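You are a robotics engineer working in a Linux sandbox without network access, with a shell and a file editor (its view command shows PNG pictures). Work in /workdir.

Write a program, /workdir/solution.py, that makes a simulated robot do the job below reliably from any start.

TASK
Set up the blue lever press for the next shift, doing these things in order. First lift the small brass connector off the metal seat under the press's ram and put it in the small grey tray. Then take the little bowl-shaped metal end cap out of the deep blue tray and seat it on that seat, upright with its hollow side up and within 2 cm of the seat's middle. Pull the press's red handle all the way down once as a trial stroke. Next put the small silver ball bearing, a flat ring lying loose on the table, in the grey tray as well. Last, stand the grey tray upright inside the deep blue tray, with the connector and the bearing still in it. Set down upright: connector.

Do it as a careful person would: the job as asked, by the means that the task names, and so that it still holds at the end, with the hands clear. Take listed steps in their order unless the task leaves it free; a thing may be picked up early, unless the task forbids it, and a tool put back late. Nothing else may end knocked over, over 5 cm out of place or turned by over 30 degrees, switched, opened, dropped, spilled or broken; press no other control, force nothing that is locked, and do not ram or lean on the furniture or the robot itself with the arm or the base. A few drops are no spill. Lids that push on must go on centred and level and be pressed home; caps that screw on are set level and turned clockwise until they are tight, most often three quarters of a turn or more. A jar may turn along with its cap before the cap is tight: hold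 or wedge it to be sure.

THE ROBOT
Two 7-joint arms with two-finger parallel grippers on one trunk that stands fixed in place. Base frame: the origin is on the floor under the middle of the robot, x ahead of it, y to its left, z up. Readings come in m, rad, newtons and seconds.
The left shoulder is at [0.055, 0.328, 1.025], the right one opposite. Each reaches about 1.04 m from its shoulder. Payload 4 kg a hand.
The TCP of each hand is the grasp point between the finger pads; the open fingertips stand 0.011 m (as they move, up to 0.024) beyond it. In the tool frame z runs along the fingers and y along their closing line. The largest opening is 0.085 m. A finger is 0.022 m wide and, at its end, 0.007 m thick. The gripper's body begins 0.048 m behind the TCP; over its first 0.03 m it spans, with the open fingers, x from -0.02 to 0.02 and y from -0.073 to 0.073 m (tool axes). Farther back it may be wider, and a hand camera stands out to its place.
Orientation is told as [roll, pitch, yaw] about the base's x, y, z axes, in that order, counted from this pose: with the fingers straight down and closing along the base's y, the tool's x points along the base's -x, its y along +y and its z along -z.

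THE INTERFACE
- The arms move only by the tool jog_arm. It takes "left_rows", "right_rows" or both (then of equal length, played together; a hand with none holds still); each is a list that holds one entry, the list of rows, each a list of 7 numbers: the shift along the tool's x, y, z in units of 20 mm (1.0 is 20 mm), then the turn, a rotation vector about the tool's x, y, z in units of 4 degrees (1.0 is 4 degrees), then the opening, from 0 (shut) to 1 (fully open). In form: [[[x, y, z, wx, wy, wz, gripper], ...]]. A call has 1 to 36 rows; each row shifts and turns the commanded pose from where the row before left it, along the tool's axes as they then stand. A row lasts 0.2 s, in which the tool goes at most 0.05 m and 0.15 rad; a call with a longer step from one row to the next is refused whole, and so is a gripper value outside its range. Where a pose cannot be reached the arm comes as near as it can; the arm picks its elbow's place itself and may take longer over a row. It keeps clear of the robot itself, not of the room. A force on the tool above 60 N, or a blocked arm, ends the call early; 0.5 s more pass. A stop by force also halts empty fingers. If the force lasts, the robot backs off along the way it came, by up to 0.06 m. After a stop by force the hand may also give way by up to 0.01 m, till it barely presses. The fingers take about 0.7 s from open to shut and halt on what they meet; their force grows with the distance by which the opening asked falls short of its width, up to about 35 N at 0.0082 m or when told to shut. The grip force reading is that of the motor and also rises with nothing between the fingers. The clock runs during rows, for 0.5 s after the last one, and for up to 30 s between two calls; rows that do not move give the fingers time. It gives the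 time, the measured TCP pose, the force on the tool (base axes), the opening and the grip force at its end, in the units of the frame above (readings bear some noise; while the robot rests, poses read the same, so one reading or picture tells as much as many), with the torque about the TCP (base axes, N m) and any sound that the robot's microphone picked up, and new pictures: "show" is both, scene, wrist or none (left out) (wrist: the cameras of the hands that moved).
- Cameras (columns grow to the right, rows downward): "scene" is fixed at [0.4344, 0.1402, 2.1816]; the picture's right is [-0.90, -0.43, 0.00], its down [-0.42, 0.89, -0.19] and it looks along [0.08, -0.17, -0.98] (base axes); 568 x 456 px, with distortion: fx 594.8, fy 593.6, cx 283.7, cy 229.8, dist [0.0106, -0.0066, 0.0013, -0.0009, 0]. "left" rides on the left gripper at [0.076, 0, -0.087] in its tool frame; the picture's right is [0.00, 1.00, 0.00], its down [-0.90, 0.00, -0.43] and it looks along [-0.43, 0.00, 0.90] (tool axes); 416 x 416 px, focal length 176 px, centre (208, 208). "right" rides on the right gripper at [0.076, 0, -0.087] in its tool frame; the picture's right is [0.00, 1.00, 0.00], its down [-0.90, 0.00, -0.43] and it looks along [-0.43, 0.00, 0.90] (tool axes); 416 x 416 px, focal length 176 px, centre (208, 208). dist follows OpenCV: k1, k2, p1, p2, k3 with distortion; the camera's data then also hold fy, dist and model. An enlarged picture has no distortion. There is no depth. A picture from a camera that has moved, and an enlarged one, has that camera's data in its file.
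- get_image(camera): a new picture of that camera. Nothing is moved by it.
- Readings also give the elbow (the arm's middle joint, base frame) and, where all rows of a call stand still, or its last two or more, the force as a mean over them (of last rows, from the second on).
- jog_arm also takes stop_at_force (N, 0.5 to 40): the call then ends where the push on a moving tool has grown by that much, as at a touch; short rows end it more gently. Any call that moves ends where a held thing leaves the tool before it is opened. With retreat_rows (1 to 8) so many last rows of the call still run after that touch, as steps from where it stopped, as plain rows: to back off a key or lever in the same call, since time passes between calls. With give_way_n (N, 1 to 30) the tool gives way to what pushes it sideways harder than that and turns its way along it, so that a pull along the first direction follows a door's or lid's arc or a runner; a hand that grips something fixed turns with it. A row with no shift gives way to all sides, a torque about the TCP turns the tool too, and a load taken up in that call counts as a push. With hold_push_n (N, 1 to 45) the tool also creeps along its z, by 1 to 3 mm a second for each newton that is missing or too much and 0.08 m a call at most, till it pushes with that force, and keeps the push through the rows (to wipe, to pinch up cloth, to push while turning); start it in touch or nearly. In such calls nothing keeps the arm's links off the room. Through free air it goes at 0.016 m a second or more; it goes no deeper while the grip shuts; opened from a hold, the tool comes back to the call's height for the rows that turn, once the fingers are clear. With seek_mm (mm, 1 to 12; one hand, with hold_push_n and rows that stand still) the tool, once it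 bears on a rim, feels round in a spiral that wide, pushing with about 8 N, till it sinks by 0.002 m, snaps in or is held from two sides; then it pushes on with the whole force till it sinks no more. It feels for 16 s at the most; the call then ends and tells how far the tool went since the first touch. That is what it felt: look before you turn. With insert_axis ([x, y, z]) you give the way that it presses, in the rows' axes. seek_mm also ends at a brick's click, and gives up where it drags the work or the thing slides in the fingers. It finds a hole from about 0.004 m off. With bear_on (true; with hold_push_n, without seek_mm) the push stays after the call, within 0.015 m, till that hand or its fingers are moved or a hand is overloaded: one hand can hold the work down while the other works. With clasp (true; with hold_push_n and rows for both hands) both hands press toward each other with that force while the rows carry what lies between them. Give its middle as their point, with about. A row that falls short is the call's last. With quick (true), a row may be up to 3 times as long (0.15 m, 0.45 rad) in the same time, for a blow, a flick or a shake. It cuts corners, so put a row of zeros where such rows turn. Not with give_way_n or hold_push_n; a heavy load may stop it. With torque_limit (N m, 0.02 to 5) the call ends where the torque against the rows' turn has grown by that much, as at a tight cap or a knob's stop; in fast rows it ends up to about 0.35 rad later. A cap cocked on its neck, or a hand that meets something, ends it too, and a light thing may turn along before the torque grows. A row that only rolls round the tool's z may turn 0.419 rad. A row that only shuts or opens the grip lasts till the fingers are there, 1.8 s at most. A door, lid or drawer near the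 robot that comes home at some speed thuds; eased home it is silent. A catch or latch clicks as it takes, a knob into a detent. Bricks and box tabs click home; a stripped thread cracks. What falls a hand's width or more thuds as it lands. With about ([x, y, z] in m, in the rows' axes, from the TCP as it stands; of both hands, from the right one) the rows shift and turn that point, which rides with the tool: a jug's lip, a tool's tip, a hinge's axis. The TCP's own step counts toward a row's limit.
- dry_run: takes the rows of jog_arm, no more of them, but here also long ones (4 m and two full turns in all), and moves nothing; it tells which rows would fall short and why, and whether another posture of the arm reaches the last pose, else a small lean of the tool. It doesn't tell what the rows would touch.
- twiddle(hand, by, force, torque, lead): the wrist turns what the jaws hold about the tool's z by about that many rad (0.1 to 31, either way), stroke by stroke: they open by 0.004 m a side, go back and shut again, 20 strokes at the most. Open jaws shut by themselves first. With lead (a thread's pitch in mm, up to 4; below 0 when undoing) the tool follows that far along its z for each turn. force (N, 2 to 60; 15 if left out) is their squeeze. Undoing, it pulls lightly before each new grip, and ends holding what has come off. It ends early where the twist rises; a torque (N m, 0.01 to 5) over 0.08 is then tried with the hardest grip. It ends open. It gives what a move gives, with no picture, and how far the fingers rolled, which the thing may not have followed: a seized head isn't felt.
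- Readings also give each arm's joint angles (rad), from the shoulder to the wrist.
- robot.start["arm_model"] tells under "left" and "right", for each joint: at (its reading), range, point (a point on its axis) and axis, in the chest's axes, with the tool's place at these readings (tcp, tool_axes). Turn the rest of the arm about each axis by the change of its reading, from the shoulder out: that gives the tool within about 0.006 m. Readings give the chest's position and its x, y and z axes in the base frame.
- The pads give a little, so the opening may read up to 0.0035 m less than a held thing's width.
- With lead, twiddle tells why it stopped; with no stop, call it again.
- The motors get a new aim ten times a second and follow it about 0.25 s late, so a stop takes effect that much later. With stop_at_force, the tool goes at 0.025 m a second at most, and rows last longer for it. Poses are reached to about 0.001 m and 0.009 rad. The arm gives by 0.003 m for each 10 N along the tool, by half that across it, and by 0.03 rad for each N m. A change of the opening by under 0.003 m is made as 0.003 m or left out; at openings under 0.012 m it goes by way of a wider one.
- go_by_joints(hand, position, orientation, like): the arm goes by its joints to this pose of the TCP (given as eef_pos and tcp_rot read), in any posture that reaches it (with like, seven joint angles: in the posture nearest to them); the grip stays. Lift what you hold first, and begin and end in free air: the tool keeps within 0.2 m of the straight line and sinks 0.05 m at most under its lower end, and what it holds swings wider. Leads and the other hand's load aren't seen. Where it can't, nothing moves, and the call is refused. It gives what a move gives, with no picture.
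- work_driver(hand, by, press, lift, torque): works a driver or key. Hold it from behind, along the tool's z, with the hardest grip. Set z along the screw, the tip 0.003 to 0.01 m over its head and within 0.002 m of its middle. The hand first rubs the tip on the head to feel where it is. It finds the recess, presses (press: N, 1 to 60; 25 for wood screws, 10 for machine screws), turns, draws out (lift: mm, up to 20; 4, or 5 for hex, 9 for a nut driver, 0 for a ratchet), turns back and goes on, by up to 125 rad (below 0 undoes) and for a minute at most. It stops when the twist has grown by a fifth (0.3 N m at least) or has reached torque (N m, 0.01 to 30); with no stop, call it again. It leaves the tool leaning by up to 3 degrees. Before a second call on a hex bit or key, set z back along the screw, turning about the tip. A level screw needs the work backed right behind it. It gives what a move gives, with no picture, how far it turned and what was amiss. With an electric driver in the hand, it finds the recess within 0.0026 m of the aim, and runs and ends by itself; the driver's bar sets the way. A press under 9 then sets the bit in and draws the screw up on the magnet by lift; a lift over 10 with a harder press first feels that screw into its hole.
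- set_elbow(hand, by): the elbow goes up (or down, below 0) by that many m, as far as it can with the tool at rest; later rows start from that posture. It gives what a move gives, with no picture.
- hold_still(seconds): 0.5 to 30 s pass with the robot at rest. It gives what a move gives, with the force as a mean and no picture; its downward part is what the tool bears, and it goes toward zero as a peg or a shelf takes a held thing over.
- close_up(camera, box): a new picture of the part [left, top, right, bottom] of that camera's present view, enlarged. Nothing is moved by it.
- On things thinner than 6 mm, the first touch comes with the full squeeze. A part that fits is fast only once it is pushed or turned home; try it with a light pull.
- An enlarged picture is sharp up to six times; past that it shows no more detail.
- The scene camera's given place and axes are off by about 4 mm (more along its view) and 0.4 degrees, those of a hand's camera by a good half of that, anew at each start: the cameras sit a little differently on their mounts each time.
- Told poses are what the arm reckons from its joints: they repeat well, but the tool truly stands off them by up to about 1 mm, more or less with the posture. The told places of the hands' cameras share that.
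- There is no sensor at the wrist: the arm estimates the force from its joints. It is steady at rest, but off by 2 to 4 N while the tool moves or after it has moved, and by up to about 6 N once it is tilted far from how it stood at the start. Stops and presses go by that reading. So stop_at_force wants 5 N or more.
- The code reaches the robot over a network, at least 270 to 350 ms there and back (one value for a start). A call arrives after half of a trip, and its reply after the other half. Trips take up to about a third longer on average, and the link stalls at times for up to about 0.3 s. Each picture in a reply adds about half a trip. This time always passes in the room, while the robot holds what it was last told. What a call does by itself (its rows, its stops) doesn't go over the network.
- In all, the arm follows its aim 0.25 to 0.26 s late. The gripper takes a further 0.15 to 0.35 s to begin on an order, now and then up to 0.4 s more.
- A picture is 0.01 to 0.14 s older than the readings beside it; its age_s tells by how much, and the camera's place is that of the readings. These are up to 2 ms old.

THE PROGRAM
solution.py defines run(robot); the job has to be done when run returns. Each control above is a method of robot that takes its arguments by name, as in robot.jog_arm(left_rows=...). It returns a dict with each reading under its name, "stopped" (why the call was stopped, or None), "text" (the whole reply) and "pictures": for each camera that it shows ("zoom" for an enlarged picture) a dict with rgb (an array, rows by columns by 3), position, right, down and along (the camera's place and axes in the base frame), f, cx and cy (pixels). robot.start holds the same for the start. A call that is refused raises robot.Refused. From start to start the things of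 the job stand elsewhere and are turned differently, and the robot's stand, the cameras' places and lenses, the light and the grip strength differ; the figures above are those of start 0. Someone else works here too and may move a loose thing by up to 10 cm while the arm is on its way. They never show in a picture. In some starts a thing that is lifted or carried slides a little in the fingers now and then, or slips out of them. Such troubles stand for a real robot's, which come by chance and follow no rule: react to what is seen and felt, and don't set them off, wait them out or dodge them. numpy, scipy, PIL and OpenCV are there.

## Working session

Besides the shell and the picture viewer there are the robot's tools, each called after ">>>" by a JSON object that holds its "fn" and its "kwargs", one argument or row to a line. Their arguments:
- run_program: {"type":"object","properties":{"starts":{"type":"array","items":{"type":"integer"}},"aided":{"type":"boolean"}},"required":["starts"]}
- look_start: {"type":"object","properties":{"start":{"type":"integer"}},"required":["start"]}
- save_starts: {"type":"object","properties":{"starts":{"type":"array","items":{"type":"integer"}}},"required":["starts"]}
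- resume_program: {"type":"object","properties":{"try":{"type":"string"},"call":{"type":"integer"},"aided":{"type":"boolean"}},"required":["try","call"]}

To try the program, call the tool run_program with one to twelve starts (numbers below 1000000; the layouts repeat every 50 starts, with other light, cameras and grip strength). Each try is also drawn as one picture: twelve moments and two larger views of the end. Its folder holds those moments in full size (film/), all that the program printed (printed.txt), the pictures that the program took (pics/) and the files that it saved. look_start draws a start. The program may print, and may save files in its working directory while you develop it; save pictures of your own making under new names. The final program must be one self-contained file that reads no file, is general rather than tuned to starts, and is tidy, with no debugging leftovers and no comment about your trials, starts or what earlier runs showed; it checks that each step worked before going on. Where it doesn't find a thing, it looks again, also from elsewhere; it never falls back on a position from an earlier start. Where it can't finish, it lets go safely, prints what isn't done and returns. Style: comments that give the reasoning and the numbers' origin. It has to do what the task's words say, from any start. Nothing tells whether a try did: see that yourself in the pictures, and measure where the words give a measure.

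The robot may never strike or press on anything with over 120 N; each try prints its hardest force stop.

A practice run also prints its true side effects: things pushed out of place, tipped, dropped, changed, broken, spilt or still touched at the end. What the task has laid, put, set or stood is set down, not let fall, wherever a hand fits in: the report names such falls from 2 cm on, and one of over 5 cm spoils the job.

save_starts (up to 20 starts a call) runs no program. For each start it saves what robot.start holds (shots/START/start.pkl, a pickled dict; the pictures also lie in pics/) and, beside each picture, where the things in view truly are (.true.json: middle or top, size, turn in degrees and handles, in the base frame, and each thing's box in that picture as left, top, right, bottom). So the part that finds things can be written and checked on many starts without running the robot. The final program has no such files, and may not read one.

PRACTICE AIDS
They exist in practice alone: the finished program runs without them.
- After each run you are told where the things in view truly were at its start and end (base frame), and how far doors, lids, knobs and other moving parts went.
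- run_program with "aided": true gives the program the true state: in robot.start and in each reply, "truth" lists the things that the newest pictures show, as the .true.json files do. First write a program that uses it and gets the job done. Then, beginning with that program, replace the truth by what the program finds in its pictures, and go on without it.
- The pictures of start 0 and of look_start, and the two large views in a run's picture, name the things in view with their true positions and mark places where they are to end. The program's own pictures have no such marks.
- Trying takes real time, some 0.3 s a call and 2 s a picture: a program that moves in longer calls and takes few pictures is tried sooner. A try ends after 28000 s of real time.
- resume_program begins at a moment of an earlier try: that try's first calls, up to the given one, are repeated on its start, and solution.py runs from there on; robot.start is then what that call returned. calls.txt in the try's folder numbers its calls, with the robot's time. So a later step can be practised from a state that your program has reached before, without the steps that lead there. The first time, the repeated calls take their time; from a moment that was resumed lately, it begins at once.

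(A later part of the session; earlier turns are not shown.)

```bash
cd /workdir/dev; cat p1_core.py
```

```text
import copy
import functools
import itertools
from collections import Counter, namedtuple

import cv2
import numpy as np
from scipy.spatial.transform import Rotation

# ---------------------------------------------------------------------------
# Sizes (m), measured on enlarged pictures of the equipment.  A place on the
# table is (x, y, yaw).  The press's own axes start at the seat's middle, with
# x running from the press's front to its back and y to the left.
# ---------------------------------------------------------------------------
TABLE_Z = 0.750
TABLE_SPAN = np.array([[-0.55, -0.35], [0.22, 0.42]])   # in the press's axes
PLATE_Z, PLATE_HALF = 0.790, (0.090, 0.150)             # the press's base plate
SEAT_Z, SEAT_HALF, POCKET_HALF, SEAT_RIM = 0.810, 0.034, 0.026, 0.005
RAM_Z, RAM_RADIUS, RAM_FEED = 0.899, 0.011, 0.060       # feed: a radian of the lever
BEAM_LOW, BEAM_HIGH = np.array([-0.035, -0.150, 1.080]), np.array([0.065, 0.150, 1.130])
PIVOT = np.array([0.050, -0.040, 1.160])                # the lever's, axis along y
LEVER_REST = np.radians(25.6)                           # from upright
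LEVER_SWEEP = np.radians(76.4)                          # till the ram bottoms in the cap
HANDLE_FROM, HANDLE_TO, HANDLE_RADIUS = 0.232, 0.322, 0.015    # along the lever

TRAY_HALF = {"blue": np.array([0.130, 0.095]), "grey": np.array([0.085, 0.065])}
TRAY_HEIGHT = {"blue": 0.110, "grey": 0.045}
TRAY_RIM, TRAY_FLOOR = 0.017, 0.007

# Round parts, as (radius, from height, to height) of each cylinder.
PART_SHAPE = {
    "connector": [(0.0115, 0.0, 0.010), (0.0055, 0.010, 0.036)],
    "cap": [(0.0235, 0.0, 0.007), (0.019, 0.007, 0.016)],
    "bearing": [(0.011, 0.0, 0.007)],
}

UP = np.array([0.0, 0.0, 1.0])
TOOL_DOWN = np.diag([-1.0, 1.0, -1.0])   # the tool's axes at zero roll, pitch and yaw
MAX_OPENING = 0.085


class Setback(Exception):
    """A step did not go as planned; the caller looks again and tries anew."""


# ---------------------------------------------------------------------------
# Poses are 4 x 4 matrices, singly or stacked.
# ---------------------------------------------------------------------------
def unit(v):
    v = np.asarray(v, float)
    return v / np.linalg.norm(v, axis=-1, keepdims=True)


def wrap(angle, period=2 * np.pi):
    return (angle + period / 2) % period - period / 2


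def turn(rotvec):
    rotvec = np.asarray(rotvec, float)
    return Rotation.from_rotvec(rotvec.reshape(-1, 3)).as_matrix().reshape(rotvec.shape + (3,))


def rotvec_of(R):
    return Rotation.from_matrix(R.reshape(-1, 3, 3)).as_rotvec().reshape(R.shape[:-1])


def pose(R=np.eye(3), p=np.zeros(3)):
    R, p = np.asarray(R, float), np.asarray(p, float)
    T = np.zeros(np.broadcast_shapes(R.shape[:-2], p.shape[:-1]) + (4, 4))
    T[..., :3, :3], T[..., :3, 3], T[..., 3, 3] = R, p, 1.0
    return T


def standing(place, z=0.0):
    """The pose of an upright thing at (x, y, yaw) with its foot at height z."""
    place = np.asarray(place, float)
    return pose(turn(place[..., 2:3] * UP), place * [1, 1, 0] + z * UP)


def place_of(T):
    return np.array([T[0, 3], T[1, 3], np.arctan2(T[1, 0], T[0, 0])])


def apply(T, points):
    return np.asarray(points, float) @ np.swapaxes(T[..., :3, :3], -1, -2) + (
        T[..., None, :3, 3] if np.ndim(points) > 1 else T[..., :3, 3])


def shifted(T, by):
    return pose(T[..., :3, :3], T[..., :3, 3] + by)


def leaning(heading, lean, camera_up):
    """Tool axes with a level closing line and fingers that point down and toward a heading."""
    R = turn(heading * UP) @ turn([0.0, -lean, 0.0]) @ TOOL_DOWN
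    return R @ np.diag([-1.0, -1.0, 1.0]) if camera_up else R


def between(A, B, step=0.02, angle=0.1):
    """Even poses on the straight way from A (left out) to B."""
    spin = rotvec_of(B[:3, :3] @ A[:3, :3].T)
    shift = B[:3, 3] - A[:3, 3]
    n = int(np.ceil(max(np.linalg.norm(shift) / step, np.linalg.norm(spin) / angle, 1e-6)))
    s = np.arange(1, n + 1)[:, None] / n
    return pose(turn(s * spin) @ A[:3, :3], A[:3, 3] + s * shift)


def through(corners, step=0.02, angle=0.1):
    legs = [between(A, B, step, angle) for A, B in zip(corners[:-1], corners[1:])]
    return np.concatenate([corners[0][None]] + legs)


def polyline(corners, spacing):
    corners = np.asarray(corners, float)
    legs = [np.linspace(a, b, int(np.linalg.norm(b - a) / spacing) + 1, endpoint=False)
            for a, b in zip(corners[:-1], corners[1:])]
    return np.concatenate(legs + [corners[-1:]])


def rectangle(half, z):
    return np.array([[sx * half[0], sy * half[1], z]
                     for sx, sy in ((1, 1), (-1, 1), (-1, -1), (1, -1), (1, 1))])


def circle(radius, z, n):
    a = (np.arange(n) + 0.5) * 2 * np.pi / n
    return np.stack([radius * np.cos(a), radius * np.sin(a), np.full(n, z)], -1)


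def box_corners(low, high):
    return np.array(list(itertools.product(*zip(low, high))))


def box_edges(low, high, spacing):
    corners = box_corners(low, high)
    return np.concatenate([polyline([a, b], spacing) for a, b in itertools.combinations(corners, 2)
                           if np.count_nonzero(a != b) == 1])


def grid(*axes):
    return np.stack(np.meshgrid(*axes, indexing="ij"), -1).reshape(-1, len(axes))


# ---------------------------------------------------------------------------
# The arm's kinematics.  Predicting the joints lets a grip be chosen so that
# the whole carry stays clear of joint limits and of the furniture.
# ---------------------------------------------------------------------------
class Arm:
    def __init__(self, model, chest):
        self.at = np.array(model["at"])
        self.limits = np.array(model["range"])
        self.points = apply(chest, model["point"])
        self.axes = unit(model["axis"]) @ chest[:3, :3].T
        self.tool = chest @ pose(Rotation.from_matrix(np.array(model["tool_axes"]).T).as_matrix(),
                                 model["tcp"])
        cross = np.cross(np.eye(3), self.axes[:, None])
        self.cross, self.cross2 = cross, cross @ cross
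        # With all joints at zero the arm stands straight up, and its axes alternate z, y, z ...
        straight, points, axes = (a[0] for a in self.forward(np.zeros((1, 7))))
        self.straight = straight[:3, :3]
        self.signs = np.sign(axes[:, 1] + axes[:, 2])
        self.shoulder = points[1]
        self.upper, self.fore = points[3, 2] - points[1, 2], points[5, 2] - points[3, 2]
        self.hand = straight[2, 3] - points[5, 2]

    def forward(self, q):
        """Tool poses, and each joint's point and axis, for rows of joint angles."""
        R, t = np.eye(3)[None], np.zeros((1, 3))
        points, axes = np.empty((2, len(q), 7, 3))
        for i in range(7):
            points[:, i], axes[:, i] = R @ self.points[i] + t, R @ self.axes[i]
            a = (q[:, i] - self.at[i])[:, None, None]
            R = R @ (np.eye(3) + np.sin(a) * self.cross[i] + (1 - np.cos(a)) * self.cross2[i])
            t = points[:, i] - R @ self.points[i]
        return pose(R, t) @ self.tool, points, axes

    def solve(self, q, T, rounds=3):
        """Least joint motion to the pose T, which is also how jog_arm moves the elbow."""
        for _ in range(rounds):
            now, points, axes = self.forward(q)
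            spin = 0.5 * np.cross(now[:, :3, :3], T[..., :3, :3], axis=-2).sum(-1)
            miss = np.concatenate([T[..., :3, 3] - now[:, :3, 3], spin], -1)
            J = np.concatenate([np.cross(axes, now[:, None, :3, 3] - points), axes], -1)
            pull = np.linalg.solve(np.swapaxes(J, 1, 2) @ J + 1e-5 * np.eye(6), miss[..., None])
            q = q + np.clip((J @ pull)[..., 0], -0.4, 0.4)
        return q, np.linalg.norm(miss, axis=-1)

    def stretch(self, T):
        """How far the wrist is from the shoulder, as a share of the straight arm."""
        wrist = T[..., :3, 3] - self.hand * T[..., :3, 2]
        return np.linalg.norm(wrist - self.shoulder, axis=-1) / (self.upper + self.fore)

    def postures(self, T):
        """Joint angles that reach T: elbow up or to a side, shoulder and wrist either way."""
        line = T[:3, 3] - self.hand * T[:3, 2] - self.shoulder
        span = np.linalg.norm(line)
        bend = (span ** 2 - self.upper ** 2 - self.fore ** 2) / (2 * self.upper * self.fore)
        if abs(bend) >= 1:
            return np.zeros((0, 7))
        bend, along = np.arccos(bend), line / span
        rise = np.arcsin(self.fore * np.sin(bend) / span)
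        out = turn(np.radians(np.arange(-75, 76, 15))[:, None] * along) @ unit(UP - along[2] * along)
        z = np.cos(rise) * along + np.sin(rise) * out
        x = np.sin(rise) * along - np.cos(rise) * out
        upper = np.stack([x, np.cross(z, x), z], -1)
        wrist = np.swapaxes(upper @ turn([0, bend, 0]), 1, 2) @ T[:3, :3] @ self.straight.T

        def both_ways(R):
            a = np.stack([np.arctan2(R[:, 1, 2], R[:, 0, 2]), np.arccos(np.clip(R[:, 2, 2], -1, 1)),
                          np.arctan2(R[:, 2, 1], -R[:, 2, 0])], -1)
            return a, wrap(a * [1, -1, 1] + [np.pi, 0, np.pi])

        q = np.concatenate([np.column_stack([a, np.full(len(a), bend), b])
                            for a in both_ways(upper) for b in both_ways(wrist)])
        q, miss = self.solve(q * self.signs, T, 5)
        return q[(miss < 1e-3) & (self.slack(q) > 0)]

    def slack(self, q):
        return np.minimum(q - self.limits[:, 0], self.limits[:, 1] - q).min(-1)

    def track(self, q, path):
        """Joint angles (posture, step, joint) along a path, and which postures keep up with it."""
        steps, good = [], np.ones(len(q), bool)
        for T in path:
            q, miss = self.solve(q, T)
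            steps.append(q)
            good &= miss < 2e-3
        return np.stack(steps, 1), good

    def balls(self, q):
        """Centres of balls of LINK_RADIUS that cover the upper arm and the forearm."""
        points = self.forward(q)[1]
        s = np.linspace(0, 1, 6)[:, None]
        return np.concatenate([points[:, None, 1] * (1 - s) + points[:, None, 3] * s,
                               points[:, None, 3] * (1 - s[1:]) + points[:, None, 5] * s[1:]], 1)


LINK_RADIUS = 0.055


# ---------------------------------------------------------------------------
# The hand's shape in tool axes, measured on pictures from the other hand.
# ---------------------------------------------------------------------------
PAD_HALF, PAD_THICK, PAD_LONG = 0.011, 0.0065, 0.0375


def tip_reach(width):
    """How far the fingertips stand beyond the TCP; they swing forward as they shut."""
    return float(np.interp(width, [0.0, 0.020, 0.035, 0.050, 0.070, 0.085],
                           [0.0242, 0.0243, 0.0233, 0.0213, 0.0165, 0.011]))


def finger_outlines(width):
    """(y, z) corners and half width in x of one finger's pad, back, outer and inner link."""
    y, z = width / 2, tip_reach(width)
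    knuckle = (0.063 + 0.12 * width, -0.068 - 0.29 * width)
    return [
        ([(y, z - PAD_LONG), (y, z), (y + PAD_THICK, z), (y + PAD_THICK, z - 0.007)], PAD_HALF),
        ([(y + PAD_THICK, z - 0.007), (y + 0.013, z - 0.010), (y + 0.013, z - 0.040)], PAD_HALF),
        ([(y, z - 0.040), (y + 0.013, z - 0.040), (y + 0.032, z - 0.046), knuckle, (0.042, -0.095)], 0.014),
        ([(y + 0.003, z - 0.045), (0.008, -0.078), (0.022, -0.085), (y + 0.016, z - 0.050)], 0.020),
    ]


def finger_points(outline, half, spacing):
    line = polyline(outline, spacing)
    return [np.column_stack([np.full(len(line), x), side * line[:, 0], line[:, 1]])
            for side in (-1, 1) for x in (-half, half)]


CAMERA_AT, CAMERA_ALONG = np.array([0.076, 0.0, -0.087]), np.array([-0.43, 0.0, 0.90])
PALM = ([-0.018, -0.030, -0.100], [0.018, 0.030, -0.048])
HAND_BODY = np.concatenate([
    box_edges(*PALM, 0.012),
    box_edges([-0.055, -0.016, -0.122], [-0.030, 0.016, -0.085], 0.006),    # box opposite the camera
    apply(pose(turn([0, np.radians(-25.5), 0]), [0.083, 0, -0.099]),        # camera
          box_edges([-0.012, -0.016, -0.013], [0.012, 0.016, 0.013], 0.006)),
    polyline([[0.037, 0, -0.123], [0.072, 0, -0.107]], 0.006),              # its bracket
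    box_edges([0.035, -0.045, -0.168], [0.081, 0.045, -0.143], 0.010),      # housing on the wrist
    circle(0.039, -0.102, 28),
])
WRIST_BALLS = np.array([[0, 0, z, 0.040] for z in np.arange(-0.135, -0.27, -0.015)] + [[0, 0, -0.31, 0.060]])


@functools.lru_cache(maxsize=32)
def hand_cloud(width):
    """Points on the fingers, which may come near a floor, and balls on all the rest."""
    parts = [np.concatenate(finger_points(*o, 0.006)) for o in finger_outlines(width)]
    rest = np.concatenate(parts[2:] + [HAND_BODY])
    return np.concatenate(parts[:2]), np.concatenate([np.column_stack([rest, np.zeros(len(rest))]), WRIST_BALLS])


def thing_cloud(name):
    if name in TRAY_HALF:
        return np.concatenate([polyline(rectangle(TRAY_HALF[name], z), 0.01) for z in (0, TRAY_HEIGHT[name])])
    return np.concatenate([circle(r, z, 12) for r, *heights in PART_SHAPE[name] for z in heights])


# How a part may come to rest after a fall, against the spot under its middle: the
# connector on its hexagon's edge and its barb, the cap hollow side down.
FALLEN = {"connector": pose(turn([0, np.radians(103), 0]), [-0.0175, 0, 0.0125]),
          "cap": pose(turn([0, np.pi, 0]), [0, 0, 0.016])}


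def upright(T):
    return T[2, 2] > 0.9


def height_of(name):
    return thing_cloud(name)[:, 2].max()


def middle_of(name, T):
    return apply(T, height_of(name) / 2 * UP)


def radius_of(name):
    return np.linalg.norm(thing_cloud(name) - height_of(name) / 2 * UP, axis=1).max()


# ---------------------------------------------------------------------------
# Where everything stands, and how near a hand or an arm comes to it.
# ---------------------------------------------------------------------------
def box_distance(points, low, high):
    d = np.maximum(np.float32(low) - points, points - np.float32(high))
    x, y, z = d[..., 0], d[..., 1], d[..., 2]
    outside = np.sqrt(np.maximum(x, 0) ** 2 + np.maximum(y, 0) ** 2 + np.maximum(z, 0) ** 2)
    return outside + np.minimum(np.maximum(np.maximum(x, y), z), 0)


def rod_distance(points, a, b, radius):
    d, line = points - np.float32(a), np.float32(np.subtract(b, a))
    d = d - np.clip(d @ line / (line @ line), 0, 1)[..., None] * line
    return np.sqrt(np.einsum("...i,...i", d, d)) - radius


def lever_point(angle, reach):
    return PIVOT + reach * np.array([-np.sin(angle), 0.0, np.cos(angle)])


class Bench:
    """The press's pose and each loose thing's (origin at the middle of its foot)."""

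    def __init__(self, press):
        self.press, self.things = press, {}
        self.lever = LEVER_REST   # None for the hand that works it
        self.guest = None         # balls (x, y, z, radius) on the other arm while that stays at the bench
        self.spurned = []         # tool poses at which a grip has failed

    def but(self, **changes):
        other = copy.copy(self)
        vars(other).update(changes)
        return other

    def without(self, *names):
        return self.but(things={n: T for n, T in self.things.items() if n not in names})

    def having(self, name, T):
        return self.but(things={**self.things, name: T})

    def on_table(self, points, margin=0.0):
        local = apply(np.linalg.inv(self.press), points)[..., :2]
        return np.all((local > TABLE_SPAN[0] + margin) & (local < TABLE_SPAN[1] - margin), -1)

    def level(self, spots):
        """The height of what a small thing would rest on at each of these spots."""
        def within(T, half):
            return np.all(np.abs((spots - T[:2, 3]) @ T[:2, :2]) < half, -1)

        z = np.where(within(self.press, PLATE_HALF), PLATE_Z, TABLE_Z)
        z[within(self.press, SEAT_HALF)] = SEAT_Z
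        for name, half in TRAY_HALF.items():
            if name in self.things:
                z[within(self.things[name], half)] = self.things[name][2, 3] + TRAY_FLOOR
        return z

    def distance(self, points, floor=0.0):
        """From each point to the nearest solid.

        What is no higher than floor is stood on, and has to be approached: the table is
        then left out, and the plate and the seat count as 5 mm lower than they are.
        """
        def local(T):
            return (points - np.float32(T[:3, 3])) @ np.float32(T[:3, :3])

        def block(half, z, rim):
            lowered = np.where(floor > z - 0.002, rim + 0.005, 0.0)[..., None] * UP
            return box_distance(p + np.float32(lowered), (-half[0], -half[1], 0), (*half, z + rim))

        points = np.float32(points)
        p = local(self.press)
        mirrored = np.stack([p[..., 0], np.abs(p[..., 1]), p[..., 2]], -1)
        ram_z = RAM_Z - RAM_FEED * ((self.lever or LEVER_REST) - LEVER_REST)
        found = [
            np.where(floor > TABLE_Z - 0.002, np.float32(np.inf), p[..., 2] - TABLE_Z - TRAY_FLOOR),
            block(PLATE_HALF, PLATE_Z, 0.0),
            block((SEAT_HALF, SEAT_HALF), SEAT_Z, SEAT_RIM),
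            box_distance(p, BEAM_LOW, BEAM_HIGH + 0.012 * UP),                 # with its nuts
            box_distance(p, (-0.012, -0.057, 1.1), (0.075, 0.027, 1.215)),     # head and ram's top
            rod_distance(mirrored, (0.015, 0.12, PLATE_Z), (0.015, 0.12, 1.1), 0.013),
            rod_distance(p, (0, 0, ram_z + RAM_RADIUS / 2), (0, 0, 1.1), RAM_RADIUS),
            TABLE_SPAN[1, 0] - p[..., 0],                                      # conveyor and its posts
        ]
        if self.lever:
            found.append(rod_distance(p, PIVOT, lever_point(self.lever, HANDLE_TO), HANDLE_RADIUS))
        if self.guest is not None:
            found += [np.linalg.norm(points - ball[:3], axis=-1) - ball[3] for ball in np.float32(self.guest)]
        for name, T in self.things.items():
            p = local(T)
            if name in TRAY_HALF:
                half = TRAY_HALF[name]
                inside = np.minimum(half[0] - np.abs(p[..., 0]), half[1] - np.abs(p[..., 1])) - TRAY_RIM
                outer = box_distance(p, (*-half, -1), (*half, TRAY_HEIGHT[name]))
                found.append(np.where(inside > 0, np.hypot(inside, np.maximum(outer, 0)), outer))
            else:
                r, top = PART_SHAPE[name][0][0], PART_SHAPE[name][-1][2]
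                found.append(box_distance(p, (-r, -r, 0), (r, r, top)))
        return np.min(found, 0)

    def gap(self, clouds):
        """For each cloud of points: how near it comes to anything but the floor under it."""
        return self.distance(clouds, clouds[..., 2].min(-1, keepdims=True)).min(-1)

    def sight(self, eyes, points):
        """How narrowly the line of sight from each eye to its point misses everything."""
        s = np.linspace(0.2, 1.0, 12)[:, None]
        return self.gap(eyes[:, None] * s + (points[..., None, :] + 0.01 * UP) * (1 - s))

    def room(self, poses, width, load=None):
        """The least gap at each tool pose; load holds points of a carried thing in tool axes."""
        fingers, rest = hand_cloud(width)
        if load is not None:
            fingers = np.concatenate([fingers, load])
        gaps = []
        for part in np.array_split(poses, len(poses) // 64 + 1):
            gaps.append(np.minimum(self.gap(apply(part, fingers)),
                                   (self.distance(apply(part, rest[:, :3])) - rest[:, 3]).min(-1)))
        return np.concatenate(gaps)
```

```bash
cd /workdir/dev; cat p2_rig.py
```

```text
# ---------------------------------------------------------------------------
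# Moving the robot.
# ---------------------------------------------------------------------------
HANDS = ("left", "right")
TWIN = {"left": "right", "right": "left"}
JOINT_SLACK = 0.10    # rad kept from every limit, so that the arm follows the predicted path
SWING_ROOM = 0.035    # gap kept during free swings, whose path is known least well


class Rig:
    def __init__(self, robot):
        self.robot, self.state = robot, robot.start
        chest = pose(np.array(self.state["chest axes"]).T, self.state["chest position"])
        self.arms = {h: Arm(self.state["arm_model"][h], chest) for h in HANDS}
        self.asked = {h: MAX_OPENING for h in HANDS}
        self.aim = {h: self.tool(h) for h in HANDS}   # the commanded poses, from which rows count
        # Parked, an arm is swung aside at its first joint, off the table and out of the scene camera's way.
        self.parked = {h: np.maximum(self.joints(h) - 1.2 * np.eye(7)[0], self.arms[h].limits[:, 0] + 0.05)
                       for h in HANDS}
        self.random = np.random.default_rng(0)

    def tool(self, hand):
        R = Rotation.from_euler("xyz", self.state[hand + "_tcp_rot"]).as_matrix() @ TOOL_DOWN
        return pose(R, self.state[hand + "_eef_pos"])

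    def joints(self, hand):
        return np.array(self.state[hand + "_joint angles"])

    def opening(self, hand):
        return self.state[hand + "_opening"]

    def force(self, hand):
        return np.array(self.state[hand + "_contact_force"])

    def play(self, hand, poses, **options):
        """Runs through the poses, one a row.  Returns why it was stopped, or None."""
        for first in range(0, len(poses), 36):
            rows = []
            for T in poses[first:first + 36]:
                step = np.linalg.inv(self.aim[hand]) @ T
                rows.append([*map(float, step[:3, 3] / 0.02), *map(float, np.degrees(rotvec_of(step[:3, :3])) / 4),
                             self.asked[hand] / MAX_OPENING])
                self.aim[hand] = T
            self.state = self.robot.jog_arm(**{hand + "_rows": [rows]}, **options)
            why = self.state["stopped"] or ("out of reach" if "out of reach" in self.state["text"] else None)
            if why:
                self.aim[hand] = self.tool(hand)
                return why
        return None

    def feel(self, hand, goal, force, step):
        """Creeps toward goal.  Returns whether something was touched on the way."""
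        why = self.play(hand, between(self.aim[hand], goal, step), stop_at_force=force)
        if why and "as much as was asked" not in why:
            raise Setback(f"the {hand} hand was stopped: {why}")
        return bool(why)

    def blocked(self, hand, goal, force, step):
        """Whether the way to goal is barred.  A false touch, from the wandering reading, does not come twice."""
        return all(self.feel(hand, goal, force, step) and np.linalg.norm(self.tool(hand)[:3, 3] - goal[:3, 3]) > 0.002
                   for _ in range(2))

    def move(self, hand, *corners, step=0.02):
        """Goes through free air by these poses."""
        for _ in range(2):
            why = self.play(hand, through([self.aim[hand], *corners], step, 4 * step)[1:])
            if why:
                raise Setback(f"the {hand} hand was stopped: {why}")
            # Poses are reached to about 1 mm.  More than that means the aim on record has drifted.
            if np.linalg.norm(self.tool(hand)[:3, 3] - corners[-1][:3, 3]) < 0.0025:
                return
            self.aim[hand], corners = self.tool(hand), corners[-1:]

    def grip(self, hand, width):
        self.asked[hand] = float(np.clip(width, 0.0, MAX_OPENING))
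        self.play(hand, [self.aim[hand]])
        return self.opening(hand)

    def body(self, hand, q):
        """Centres of balls that cover an arm with its hand, and their radii."""
        arm = self.arms[hand]
        ends = np.array([[0, 0, -0.03, 0.08], [0.03, 0, -0.12, 0.08], [0, 0, -0.21, 0.05]])
        balls = arm.balls(q)
        return (np.concatenate([balls, apply(arm.forward(q)[0], ends[:, :3])], 1),
                np.concatenate([np.full(balls.shape[1], LINK_RADIUS), ends[:, 3]]))

    def as_guest(self, hand, q):
        """An arm at these joint angles, as an obstacle for the other one."""
        centres, radii = self.body(hand, q[None])
        return np.column_stack([centres[0], radii])

    def arm_room(self, hand, q, bench):
        """For rows of joint angles: the gap to the bench and to the rest of the robot, the other arm parked."""
        centres, radii = self.body(hand, q)
        links = centres[:, 2:-3]
        gaps = [bench.distance(links).min(-1) - LINK_RADIUS,
                1.80 - centres[..., 2].max(-1),                                    # lamps, scene camera
                (rod_distance(centres, (-0.05, 0, 0), (-0.05, 0, 2.5), 0.035) - radii).min(-1)]   # mast
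        for arm in self.arms.values():                                            # the arms' own posts
            gaps.append((rod_distance(centres[:, -5:], arm.shoulder - UP, arm.shoulder, 0.055) - radii[-5:]).min(-1))
        theirs, their_radii = self.body(TWIN[hand], self.parked[TWIN[hand]][None])
        apart = np.linalg.norm(centres[:, :, None] - theirs[0], axis=-1) - radii[:, None] - their_radii
        return np.min(gaps + [apart.min((1, 2))], 0)

    def swing_room(self, hand, q, bench):
        tool_room = bench.room(self.arms[hand].forward(q)[0], self.asked[hand])
        return np.minimum(tool_room, self.arm_room(hand, q, bench))

    def route(self, hand, goal, bench):
        """Joint angles to pass through on a clear way to goal, the shortest that is found."""
        arm, start = self.arms[hand], self.joints(hand)
        ends = self.swing_room(hand, np.array([start, goal]), bench)

        def clear(a, b):
            q = np.linspace(a, b, int(np.abs(b - a).max() / 0.05) + 2)
            # Near the two ends the gap may be as small as it is there, but has to open up.
            need = np.minimum(SWING_ROOM, np.minimum(ends[0] + 0.05 * np.abs(q - start).max(1),
                                                     ends[1] + 0.05 * np.abs(q - goal).max(1)) - 0.004)
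            return all(np.all(self.swing_room(hand, q[k], bench) >= need[k])
                       for k in (slice(None, None, 6), slice(None)))

        def raised(q, by):
            q = q[None]
            for T in between(arm.forward(q)[0][0], shifted(arm.forward(q)[0][0], by)):
                nearer, miss = arm.solve(q, T)
                if miss[0] > 2e-3 or arm.slack(nearer)[0] < 0.03:
                    break
                q = nearer
            return q[0]

        def drawn_in(q):
            return raised(q, 0.15 * UP + 0.10 * unit((arm.shoulder - arm.forward(q[None])[0][0, :3, 3]) * [1, 1, 0]))

        if clear(start, goal):
            return [goal]
        firsts = [[]] + [[q] for q in [drawn_in(start)] if clear(start, q)]
        lasts = [[]] + [[q] for q in [drawn_in(goal)] if clear(q, goal)]
        middles = (start + goal) / 2 + self.random.normal(size=(400, 7)) * np.linspace(0.2, 1.3, 400)[:, None]
        middles = middles[arm.slack(middles) > JOINT_SLACK]
        middles = middles[self.swing_room(hand, middles, bench) > 2 * SWING_ROOM]
        for middle in [[]] + [[q] for q in middles]:
            for first, last in itertools.product(firsts, lasts):
                inner = [(first or [start])[0], *middle, (last or [goal])[0]]
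                if all(clear(a, b) for a, b in zip(inner[:-1], inner[1:])):
                    return first + middle + last + [goal]
        raise Setback(f"no clear way for the {hand} arm")

    def swing(self, hand, corners):
        """Goes by these joint angles, in legs short enough for go_by_joints to take them as they are."""
        for corner in corners:
            way = np.linspace(self.joints(hand), corner, 61)[1:]
            # Near a straight wrist a longer leg may end in another posture than the one asked for.
            stride = np.where(np.abs(way[:, 5]) < 0.4, 0.2, 1.0)
            effort = np.cumsum(np.abs(way[1] - way[0]).max() / stride)
            for share in np.linspace(0, 1, int(effort[-1]) + 2)[1:]:
                self.swing_leg(hand, way[np.searchsorted(effort, share * effort[-1])])

    def swing_leg(self, hand, q):
        T = self.arms[hand].forward(q[None])[0][0]
        angles = Rotation.from_matrix(T[:3, :3] @ TOOL_DOWN).as_euler("xyz")
        try:
            self.state = self.robot.go_by_joints(hand=hand, position=T[:3, 3].tolist(),
                                                 orientation=angles.tolist(), like=q.tolist())
        except self.robot.Refused as why:
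            if np.abs(q - self.joints(hand)).max() < 0.15:
                raise Setback(f"the {hand} arm refused a swing: {why}")
            self.swing_leg(hand, (self.joints(hand) + q) / 2)
            return self.swing_leg(hand, q)
        self.aim[hand] = T
        if self.state["stopped"] or np.abs(self.joints(hand) - q).max() > 0.5:
            self.aim[hand] = self.tool(hand)
            raise Setback(f"the {hand} arm did not swing as planned: {self.state['stopped']}")

    def park(self, hand, bench):
        if np.abs(self.joints(hand) - self.parked[hand]).max() > 0.3:
            twin = self.as_guest(TWIN[hand], self.joints(TWIN[hand]))
            self.swing(hand, self.route(hand, self.parked[hand], bench.but(guest=twin)))

    def go(self, hand, goal, bench):
        """The other arm makes way first, unless it is meant to stay."""
        if bench.guest is None:
            self.park(TWIN[hand], bench)
        self.swing(hand, self.route(hand, goal, bench))
```

```bash
cd /workdir/dev; cat p3_vision.py
```

```text
# ---------------------------------------------------------------------------
# Seeing.  Every thing has a known shape, so it is found by sliding its edges
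# over a picture until the contrast across them is greatest.
# ---------------------------------------------------------------------------
def ramp(x, zero, one):
    return np.clip((x - zero) / (one - zero), 0.0, 1.0)


def colour_layer(rgb, name):
    """How much each pixel looks like a material; ratios are used, since the light varies."""
    if name == "rgb":
        return np.log(rgb + 25.0)
    r, g, b = rgb[..., 0], rgb[..., 1], rgb[..., 2]
    top = rgb.max(-1) + 15.0
    if name in ("blue", "press"):
        # Green lies 0.2 to 0.35 of the way from red to blue on the tray, 0.5 to 0.65 on the press.
        light = ramp((g - r) / np.maximum(b - r, 10.0), 0.36, 0.50)
        blue = ramp((b - r) / top, 0.15, 0.45) * ramp((b - g) / top, 0.03, 0.16)
        return blue * (light if name == "press" else 1 - light)
    if name == "grey":
        return ramp((rgb.max(-1) - rgb.min(-1)) / top, 0.50, 0.05)
    if name == "red":
        return np.clip((r - np.maximum(g, b)) / top, -0.15, 0.3) / 0.3
    if name == "brass":
        # Its sides mirror the green mat and look olive, but it never has much blue.
        return ramp((np.minimum(r, g + 5) - b) / top, -0.05, 0.22)
    return -top / 150   # "dark"


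class View:
    def __init__(self, picture, shift=0.0):
        self.rgb = np.asarray(picture["rgb"], np.float32)
        self.origin = np.array(picture["position"]) + shift
        self.axes = Rotation.from_matrix([picture[k] for k in ("right", "down", "along")]).as_matrix()
        self.focal = np.array([picture["f"], picture.get("fy", picture["f"])])
        self.centre = np.array([picture["cx"], picture["cy"]]) - 0.5   # to array indices
        self.dist = picture.get("dist")
        self.open = np.ones(self.rgb.shape[:2], np.uint8)   # 0 where something stands in the way
        self.layers = {}

    def pixels(self, points):
        p = (points - self.origin) @ self.axes.T
        xy = p[..., :2] / np.maximum(p[..., 2:], 0.01)
        if self.dist is not None:
            k1, k2, p1, p2, k3 = self.dist
            r2 = np.minimum((xy ** 2).sum(-1, keepdims=True), 2.0)
            xy = xy * (1 + r2 * (k1 + r2 * (k2 + r2 * k3)) + 2 * xy @ [[p2], [p1]]) + r2 * [p2, p1]
        return np.clip(xy * self.focal + self.centre, -1e4, 1e4)

    def scale(self, point):
        """Pixels a metre at this point."""
        return self.focal[0] / max((point - self.origin) @ self.axes[2], 0.01)

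    def rays(self, pixels):
        xy = (np.asarray(pixels) - self.centre) / self.focal
        return unit(np.concatenate([xy, np.ones_like(xy[..., :1])], -1)) @ self.axes

    def on_level(self, pixel, z):
        ray = self.rays(pixel)
        return self.origin + ray * (z - self.origin[2]) / ray[2]

    def down_to(self, z, bench):
        """This view without the pixels whose rays meet something before they come down to height z."""
        rows, columns = self.open.shape
        rays = self.rays(grid(np.arange(1.5, rows, 4), np.arange(1.5, columns, 4))[:, ::-1])
        end = (z - self.origin[2]) / np.minimum(rays[:, 2], -0.02)
        gone = np.zeros(len(rays))
        for _ in range(40):   # each ray may safely go on as far as the nearest solid is away
            on = gone < end
            gone[on] += np.maximum(bench.distance(self.origin + gone[on, None] * rays[on], z - 0.005), 0) * 1.2
        free = np.uint8(gone >= end).reshape(len(np.arange(1.5, rows, 4)), -1)
        view = copy.copy(self)
        view.open = self.open & cv2.resize(free, (columns, rows), interpolation=cv2.INTER_NEAREST)
        return view

    def shows(self, points, margin=0.0):
        """Which points are in plain view, together with this much round them."""
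        size = 2 * int(margin * self.scale(points.mean(0))) + 1
        inner = cv2.erode(self.open, np.ones((size, size), np.uint8), borderValue=0)
        return self.read(inner, points[:, None])[:, 0] > 0

    def hide(self, points, margin=0.0):
        """Masks out the convex body that has these corners."""
        points = points[(points - self.origin) @ self.axes[2] > 0.01]
        if len(points) >= 3:
            hull = cv2.convexHull(np.int32(self.pixels(points)))
            cv2.fillConvexPoly(self.open, hull, 0)
            cv2.polylines(self.open, [hull], True, 0, int(min(200, 2 * margin * self.scale(points.mean(0)))) + 1)

    def layer(self, name, blur):
        blur = round(2 * np.log2(max(blur, 0.5)))
        if (name, blur) not in self.layers:
            if name not in self.layers:
                self.layers[name] = colour_layer(cv2.GaussianBlur(self.rgb, (0, 0), 0.6), name)
            self.layers[name, blur] = cv2.GaussianBlur(self.layers[name], (0, 0), 2 ** (blur / 2))
        return self.layers[name, blur]

    def read(self, image, points):
        """An image's values at rows of points; zero outside the picture."""
        at = np.float32(self.pixels(points))
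        return np.concatenate([cv2.remap(image, part, None, cv2.INTER_LINEAR)
                               for part in np.array_split(at, len(at) // 30000 + 1)])

    def contrast(self, edges, poses, width):
        """At each pose: the mean contrast across the edges (about 0 to 1), and the share in view.

        edges is a list of (layer, full contrast, points, outward directions) in the thing's axes.
        A material has to lie inside its edge; an "rgb" edge counts whichever side is brighter.
        """
        total, seen, count = 0.0, 0.0, 0
        blur = 0.6 * width * self.scale(apply(poses[0], edges[0][2].mean(0)))
        for name, full, at, out in edges:
            def change(way):
                ends = [apply(poses, at + side * width * way) for side in (-1, 1)]
                return self.read(self.layer(name, blur), ends[0]) - self.read(self.layer(name, blur), ends[1]), ends

            step, (inner, outer) = change(out)
            if name == "rgb":   # an edge that crosses the expected one does not count
                lengthwise = change(unit(np.cross(out, at - apply(np.linalg.inv(poses[0]), self.origin))))[0]
                step = np.maximum(np.abs(step).mean(-1) - 2 * np.abs(lengthwise).mean(-1), 0)
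            visible = self.read(self.open, inner) & self.read(self.open, outer)
            total = total + (visible * step / (np.abs(step) + full)).sum(-1)
            seen, count = seen + visible.sum(-1), count + len(at)
        # A few edges that happen to be in view must not make a good score by themselves.
        return total / np.maximum(seen, 0.45 * count), seen / count


def line_edge(corners, spacing):
    """Points on a level outline that runs anticlockwise, and the directions out of it."""
    line = polyline(corners, spacing)
    return (line[1:] + line[:-1]) / 2, unit(np.cross(np.diff(line, axis=0), UP))


def ring_edge(radius, z, n=32):
    return circle(radius, z, n), circle(1.0, 0.0, n)


def unhidden(view, T, outlines, profile, spacing):
    """Those points on a turned part's outlines that the part itself does not hide, and the directions across them.

    profile is the part's half section, as (radius, height) corners.
    """
    eye = apply(np.linalg.inv(T), view.origin)
    at, out = map(np.concatenate, zip(*(line_edge([*line, line[0]], spacing) for line in outlines)))
    sight = unit(eye - at)
    ray = at[:, None] + np.arange(0.0015, 0.04, 0.001)[:, None] * sight[:, None]
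    r, z = np.hypot(ray[..., :1], ray[..., 1:2]), ray[..., 2:]
    (r0, z0), (r1, z1) = np.transpose(profile), np.roll(profile, 1, 0).T
    crossings = ((z0 > z) != (z1 > z)) & (r < r0 + (z - z0) * (r1 - r0) / (z1 - z0 + 1e-12))
    bare = ~np.any(crossings.sum(-1) % 2, 1)
    return at[bare], unit(np.cross(np.cross(UP, out), sight))[bare]


def silhouette(view, T, bodies, spacing):
    """The outline of a union of convex bodies at pose T, as this view sees it."""
    eye = apply(np.linalg.inv(T), view.origin)
    facing = unit(np.concatenate(bodies).mean(0) - eye)
    across = np.linalg.svd(facing[None])[2][1:]

    def flat(points):
        return np.float32(1000 * (points - eye) @ across.T / ((points - eye) @ facing)[:, None])

    hulls = [body[cv2.convexHull(flat(body), returnPoints=False)[:, 0]] for body in bodies]
    at, out = [], []
    for hull in hulls:
        line = polyline([*hull, hull[0]], spacing)
        middle = (line[1:] + line[:-1]) / 2
        normal = unit(np.cross(np.diff(line, axis=0), middle - eye))
        normal *= np.sign(((middle - hull.mean(0)) * normal).sum(-1, keepdims=True))
        bare = np.array([all(cv2.pointPolygonTest(flat(other), p.tolist(), False) < 0
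                             for other in hulls if other is not hull)
                         for p in flat(middle + 0.3 * spacing * normal)])
        at.append(middle[bare])
        out.append(normal[bare])
    return np.concatenate(at), np.concatenate(out)


PRESS_BODIES = [box_corners((-PLATE_HALF[0], -PLATE_HALF[1], TABLE_Z), (*PLATE_HALF, PLATE_Z)),
                box_corners(BEAM_LOW, BEAM_HIGH),
                box_corners((0.030, -0.025, BEAM_HIGH[2]), (0.070, 0.025, 1.185))]
CAP_PROFILE = [(0.024, 0.004), (0.024, 0.0063), (0.0198, 0.0078), (0.0181, 0.016), (0.0131, 0.016), (0.0108, 0.0136),
               (0.0108, 0.009), (0.0, 0.009), (0.0, 0.004)]
UPTURNED_PROFILE = [(0.024, 0.004), (0.024, 0.0063), (0.0181, 0.016)]
HEXAGON, BARB_TIP = circle(0.012, 0.0105, 6), circle(0.004, 0.036, 12)
CONNECTOR_BODIES = [np.concatenate([HEXAGON, HEXAGON * [1, 1, 0]]),
                    np.concatenate([circle(0.0057, 0.0105, 12), circle(0.0057, 0.031, 12), BARB_TIP])]
BARB_PROFILE = [(0.0057, 0.0), (0.0057, 0.031), (0.004, 0.036), (0.0, 0.036), (0.0, 0.0)]
HANDLE_BODY = apply(pose(turn([0, -LEVER_REST, 0]), PIVOT),
                    np.concatenate([circle(HANDLE_RADIUS, z, 12) for z in (HANDLE_FROM, HANDLE_TO)]))


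def tray_body(name):
    return box_corners((*-TRAY_HALF[name], 0.003), (*TRAY_HALF[name], TRAY_HEIGHT[name]))


def edges_of(name, view, T):
    """The edges by which a thing at about the pose T is known."""
    if name == "press":
        return [("press", 0.3, *silhouette(view, T, PRESS_BODIES, 0.015)),
                ("red", 0.3, *silhouette(view, T, [HANDLE_BODY], 0.015))]
    if name == "seat":
        # The rim's top mirrors the ceiling and is grey; its sides mirror the blue plate.
        outer, inner = (line_edge(rectangle([h, h], SEAT_Z + SEAT_RIM), 0.004) for h in (SEAT_HALF, POCKET_HALF))
        return [("grey", 0.3, *outer), ("rgb", 0.2, *outer), ("rgb", 0.2, *inner)]
    if name in TRAY_HALF:
        half, top = TRAY_HALF[name], TRAY_HEIGHT[name]
        return [(name, 0.15, *silhouette(view, T, [tray_body(name)], half[1] / 7)),
                ("rgb", 0.15, *line_edge(rectangle(half, top), half[1] / 4)),
                ("rgb", 0.15, *line_edge(rectangle(half - TRAY_RIM, top), half[1] / 4))]
    if name == "cap" and not upright(T):   # a plain disc
        outline = silhouette(view, T, [np.concatenate([circle(r, z, 32) for r, z in UPTURNED_PROFILE])], 0.005)
        return [("grey", 0.3, *outline), ("rgb", 0.15, *outline)]
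    if name == "cap":
        return [("rgb", 0.15, *unhidden(view, T, [circle(r, z, 24) for r, z in CAP_PROFILE[:6]], CAP_PROFILE, 1.0))]
    if name == "bearing":
        seal, bore = ring_edge(0.0088, 0.007, 16), ring_edge(0.0056, 0.007, 16)
        return [("red", 0.2, *seal), ("red", 0.2, bore[0], -bore[1]), ("rgb", 0.3, *ring_edge(0.011, 0.007, 16))]
    outline = silhouette(view, T, CONNECTOR_BODIES, 0.003)
    if not upright(T):
        return [("brass", 0.3, *outline), ("rgb", 0.15, *outline)]
    # The connector's sides mirror the mat; only what faces up is sure to look like brass.
    tops = unhidden(view, T, [HEXAGON, BARB_TIP], BARB_PROFILE, 0.003)
    return [("brass", 0.3, *tops), ("rgb", 0.15, *tops), ("rgb", 0.15, *outline)]


# For each thing: the width of the first, coarse search step, and the arm on which a turn acts (0: round).
SEARCH = {"press": (0.012, 0.15), "seat": (0.002, 0.0), "blue": (0.008, 0.13),
          "grey": (0.006, 0.085), "cap": (0.002, 0.0), "bearing": (0.0015, 0.0), "connector": (0.002, 0.012)}


def nudged(T, steps):
    """T shifted on the level and turned about its own foot by rows of (dx, dy, dyaw)."""
    return pose(turn(steps[:, 2:3] * UP) @ T[:3, :3], T[:3, 3] + steps * [1, 1, 0])


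def polish(view, name, T, width):
    """Climbs from T to the best fit with ever finer steps; gives the pose, its score and share in view."""
    arm = SEARCH[name][1]
    near = np.arange(-2, 3) / 2
    # A round part's rings lie close together, so the search reaches past the next one.
    steps = grid(near, near, near / arm) if arm else grid(*[np.arange(-12, 13) / 2] * 2, [0.0])
    finest = max(1.2 / view.scale(T[:3, 3]), SEARCH[name][0] / 5)
    width = max(width, finest)
    while True:
        edges = edges_of(name, view, T)
        for stride in (width, width / 2) if width > finest else (width, width / 2, width / 4):
            poses = nudged(T, steps * stride)
            score, seen = view.contrast(edges, poses, width)
            T = poses[score.argmax()]
        if width <= finest:
            return T, score.max(), seen[score.argmax()]
        width = max(width / 2, finest)


def search(view, name, spots, turns, tries=4):
    """The best fit of a thing, starting from any of these spots in any of these turns."""
    if not len(spots):
        return None, 0.0, 0.0
    width = max(SEARCH[name][0], 1.0 / view.scale(spots.mean(0)))
    poses, scores = [], []
    for R in turns:
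        edges = edges_of(name, view, shifted(R, spots.mean(0)))
        poses.append(shifted(R, spots))
        scores += [view.contrast(edges, part, width)[0] for part in np.array_split(poses[-1], len(spots) // 5000 + 1)]
    poses, scores, fits = np.concatenate(poses), np.concatenate(scores), []
    while len(fits) < tries and scores.max() > -1:
        T = poses[scores.argmax()]
        fits.append(polish(view, name, T, width))
        # The next try starts from a different hill.
        scores[(np.linalg.norm(poses[:, :3, 3] - T[:3, 3], axis=1) < 2.5 * width)
               & (np.abs(poses[:, :3, 0] @ T[:3, 0]) > 0.95)] = -1
    return max(fits, key=lambda fit: fit[1])


def disc(centre, radius, step):
    line = np.arange(-int(radius / step), int(radius / step) + 1) * step
    offsets = grid(line, line, [0.0])
    return centre + offsets[np.linalg.norm(offsets, axis=1) <= radius]


def yawed(degrees):
    return standing(np.radians(degrees)[:, None] * UP)


def find_press(view):
    """The press is the largest light blue patch; it faces the robot to within a right angle."""
    count, labels, stats, centres = cv2.connectedComponentsWithStats(np.uint8(view.layer("press", 3) > 0.4))
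    fits = [(None, 0.0, 0.0)]
    for i in 1 + np.argsort(-stats[1:, cv2.CC_STAT_AREA])[:2]:
        guess = view.on_level(centres[i], (PLATE_Z + BEAM_HIGH[2]) / 2) * [1, 1, 0]
        turns = yawed(np.degrees(np.arctan2(guess[1], guess[0])) + np.arange(-90, 91, 6))
        fits.append(search(view, "press", disc(guess, 0.15, 0.015), turns))
    return max(fits, key=lambda fit: fit[1])


def find_thing(view, name, spots):
    """Searches only those spots where the thing's colour shows; a part may be upright or fallen."""
    layer, size, least = {"blue": ("blue", 0.04, 0.3), "grey": ("grey", 0.025, 0.4), "cap": ("grey", 0.010, 0.3),
                          "bearing": ("red", 0.004, -0.35), "connector": ("brass", 0.004, 0.2)}[name]
    if len(spots):
        points = spots + (0.010 if name == "connector" else height_of(name) / 2) * UP
        colour = view.read(view.layer(layer, size * view.scale(points.mean(0))), points[:, None])[:, 0]
        # A tray may be known by its rim while its middle is hidden.
        spots = spots[(colour > least) | (name in TRAY_HALF) & ~view.shows(points, size)]
    turns = np.arange(0, 180, 6) if name in TRAY_HALF else np.arange(0, 60, 15) if name == "connector" else np.zeros(1)
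    best = search(view, name, spots, yawed(turns))
    if name in FALLEN:
        T, score, seen = search(view, name, spots, yawed(np.arange(0, 360, 360 if name == "cap" else 15)) @ FALLEN[name])
        # A fallen part is known by its outline alone, which an upright one may share: it has to fit much better.
        best = max(best, (T, score * (0.55 if name == "cap" else 0.8), seen), key=lambda fit: fit[1])
    return best


def mount_error(view, tool):
    """Where a hand's camera truly sits against its told place (tool axes), from the open fingertips."""
    y, z, at, out = 0.0430, 0.0105, [], []
    lines = [([[PAD_HALF, y, z], [-PAD_HALF, y, z], [-PAD_HALF, y, z - 0.030]], [0, -1, 0]),
             ([[PAD_HALF, y + 0.006, z], [PAD_HALF, y, z]], [0.8, 0, 0.6])]
    for (corners, outward), side in itertools.product(lines, ([1, 1, 1], [1, -1, 1])):
        at.append(polyline(corners, 0.0012)[1:-1] * side)
        out.append(np.tile(np.multiply(outward, side), (len(at[-1]), 1)))
    edges = [("dark", 0.4, np.concatenate(at), np.concatenate(out))]
    best, near = np.zeros(3), np.arange(-4, 5)
    for width, stride in ((0.003, 0.0015), (0.0015, 0.0007), (0.0007, 0.0003), (0.0007, 0.0001)):
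        steps = best + grid(near, near, near) * stride
        best = steps[view.contrast(edges, tool @ pose(p=steps), width)[0].argmax()]
    return -best


class Eyes:
    """Takes pictures, corrected for how the cameras sit and masked where the robot is in the way."""

    def __init__(self, rig):
        self.rig = rig
        self.first = {camera: View(picture) for camera, picture in rig.state["pictures"].items()}
        self.first_tool = {hand: rig.tool(hand) for hand in HANDS}
        self.mount = {hand: np.zeros(3) for hand in HANDS}
        self.scene_shift = np.zeros(3)
        for hand in HANDS:
            tips = View(self.picture(hand, rig.tool(hand)[:3, 3], 0.06))
            self.mount[hand] = mount_error(tips, rig.tool(hand))

    def picture(self, camera, centre=None, radius=0.0):
        """The camera's whole view, or an enlargement that takes in a ball round centre."""
        if centre is not None:
            lens = self.first[camera]
            if camera in HANDS:
                centre = apply(self.first_tool[camera] @ np.linalg.inv(self.rig.tool(camera)), centre)
            size = np.array(lens.open.shape[::-1])
            half = size * max(radius * lens.scale(centre) / size.min(), 1 / 12)   # sharp up to six times
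            if half[0] < 0.45 * size[0]:
                middle = np.clip(lens.pixels(centre), half, size - half)
                box = np.round([*(middle - half), *(middle + half)]).astype(int).tolist()
                return self.rig.robot.close_up(camera=camera, box=box)["pictures"]["zoom"]
        return self.rig.robot.get_image(camera=camera)["pictures"][camera]

    def view(self, camera, centre=None, radius=0.0):
        rig, picture = self.rig, self.picture(camera, centre, radius)
        if camera == "scene":
            view = View(picture, self.scene_shift)
            for hand in HANDS:
                centres, radii = rig.body(hand, rig.joints(hand)[None])
                for ball, r in zip(centres[0], radii):
                    cv2.circle(view.open, np.int32(view.pixels(ball)).tolist(), int(r * view.scale(ball)), 0, -1)
            return view
        tool = rig.tool(camera)
        view = View(picture, tool[:3, :3] @ self.mount[camera])
        view.hide(apply(tool, box_corners(*PALM)))
        for outline, half in finger_outlines(rig.opening(camera)):
            sides = finger_points(outline, half, 1.0)
            for finger in (sides[:2], sides[2:]):
                view.hide(apply(tool, np.concatenate(finger)), 0.001)
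        return view
```

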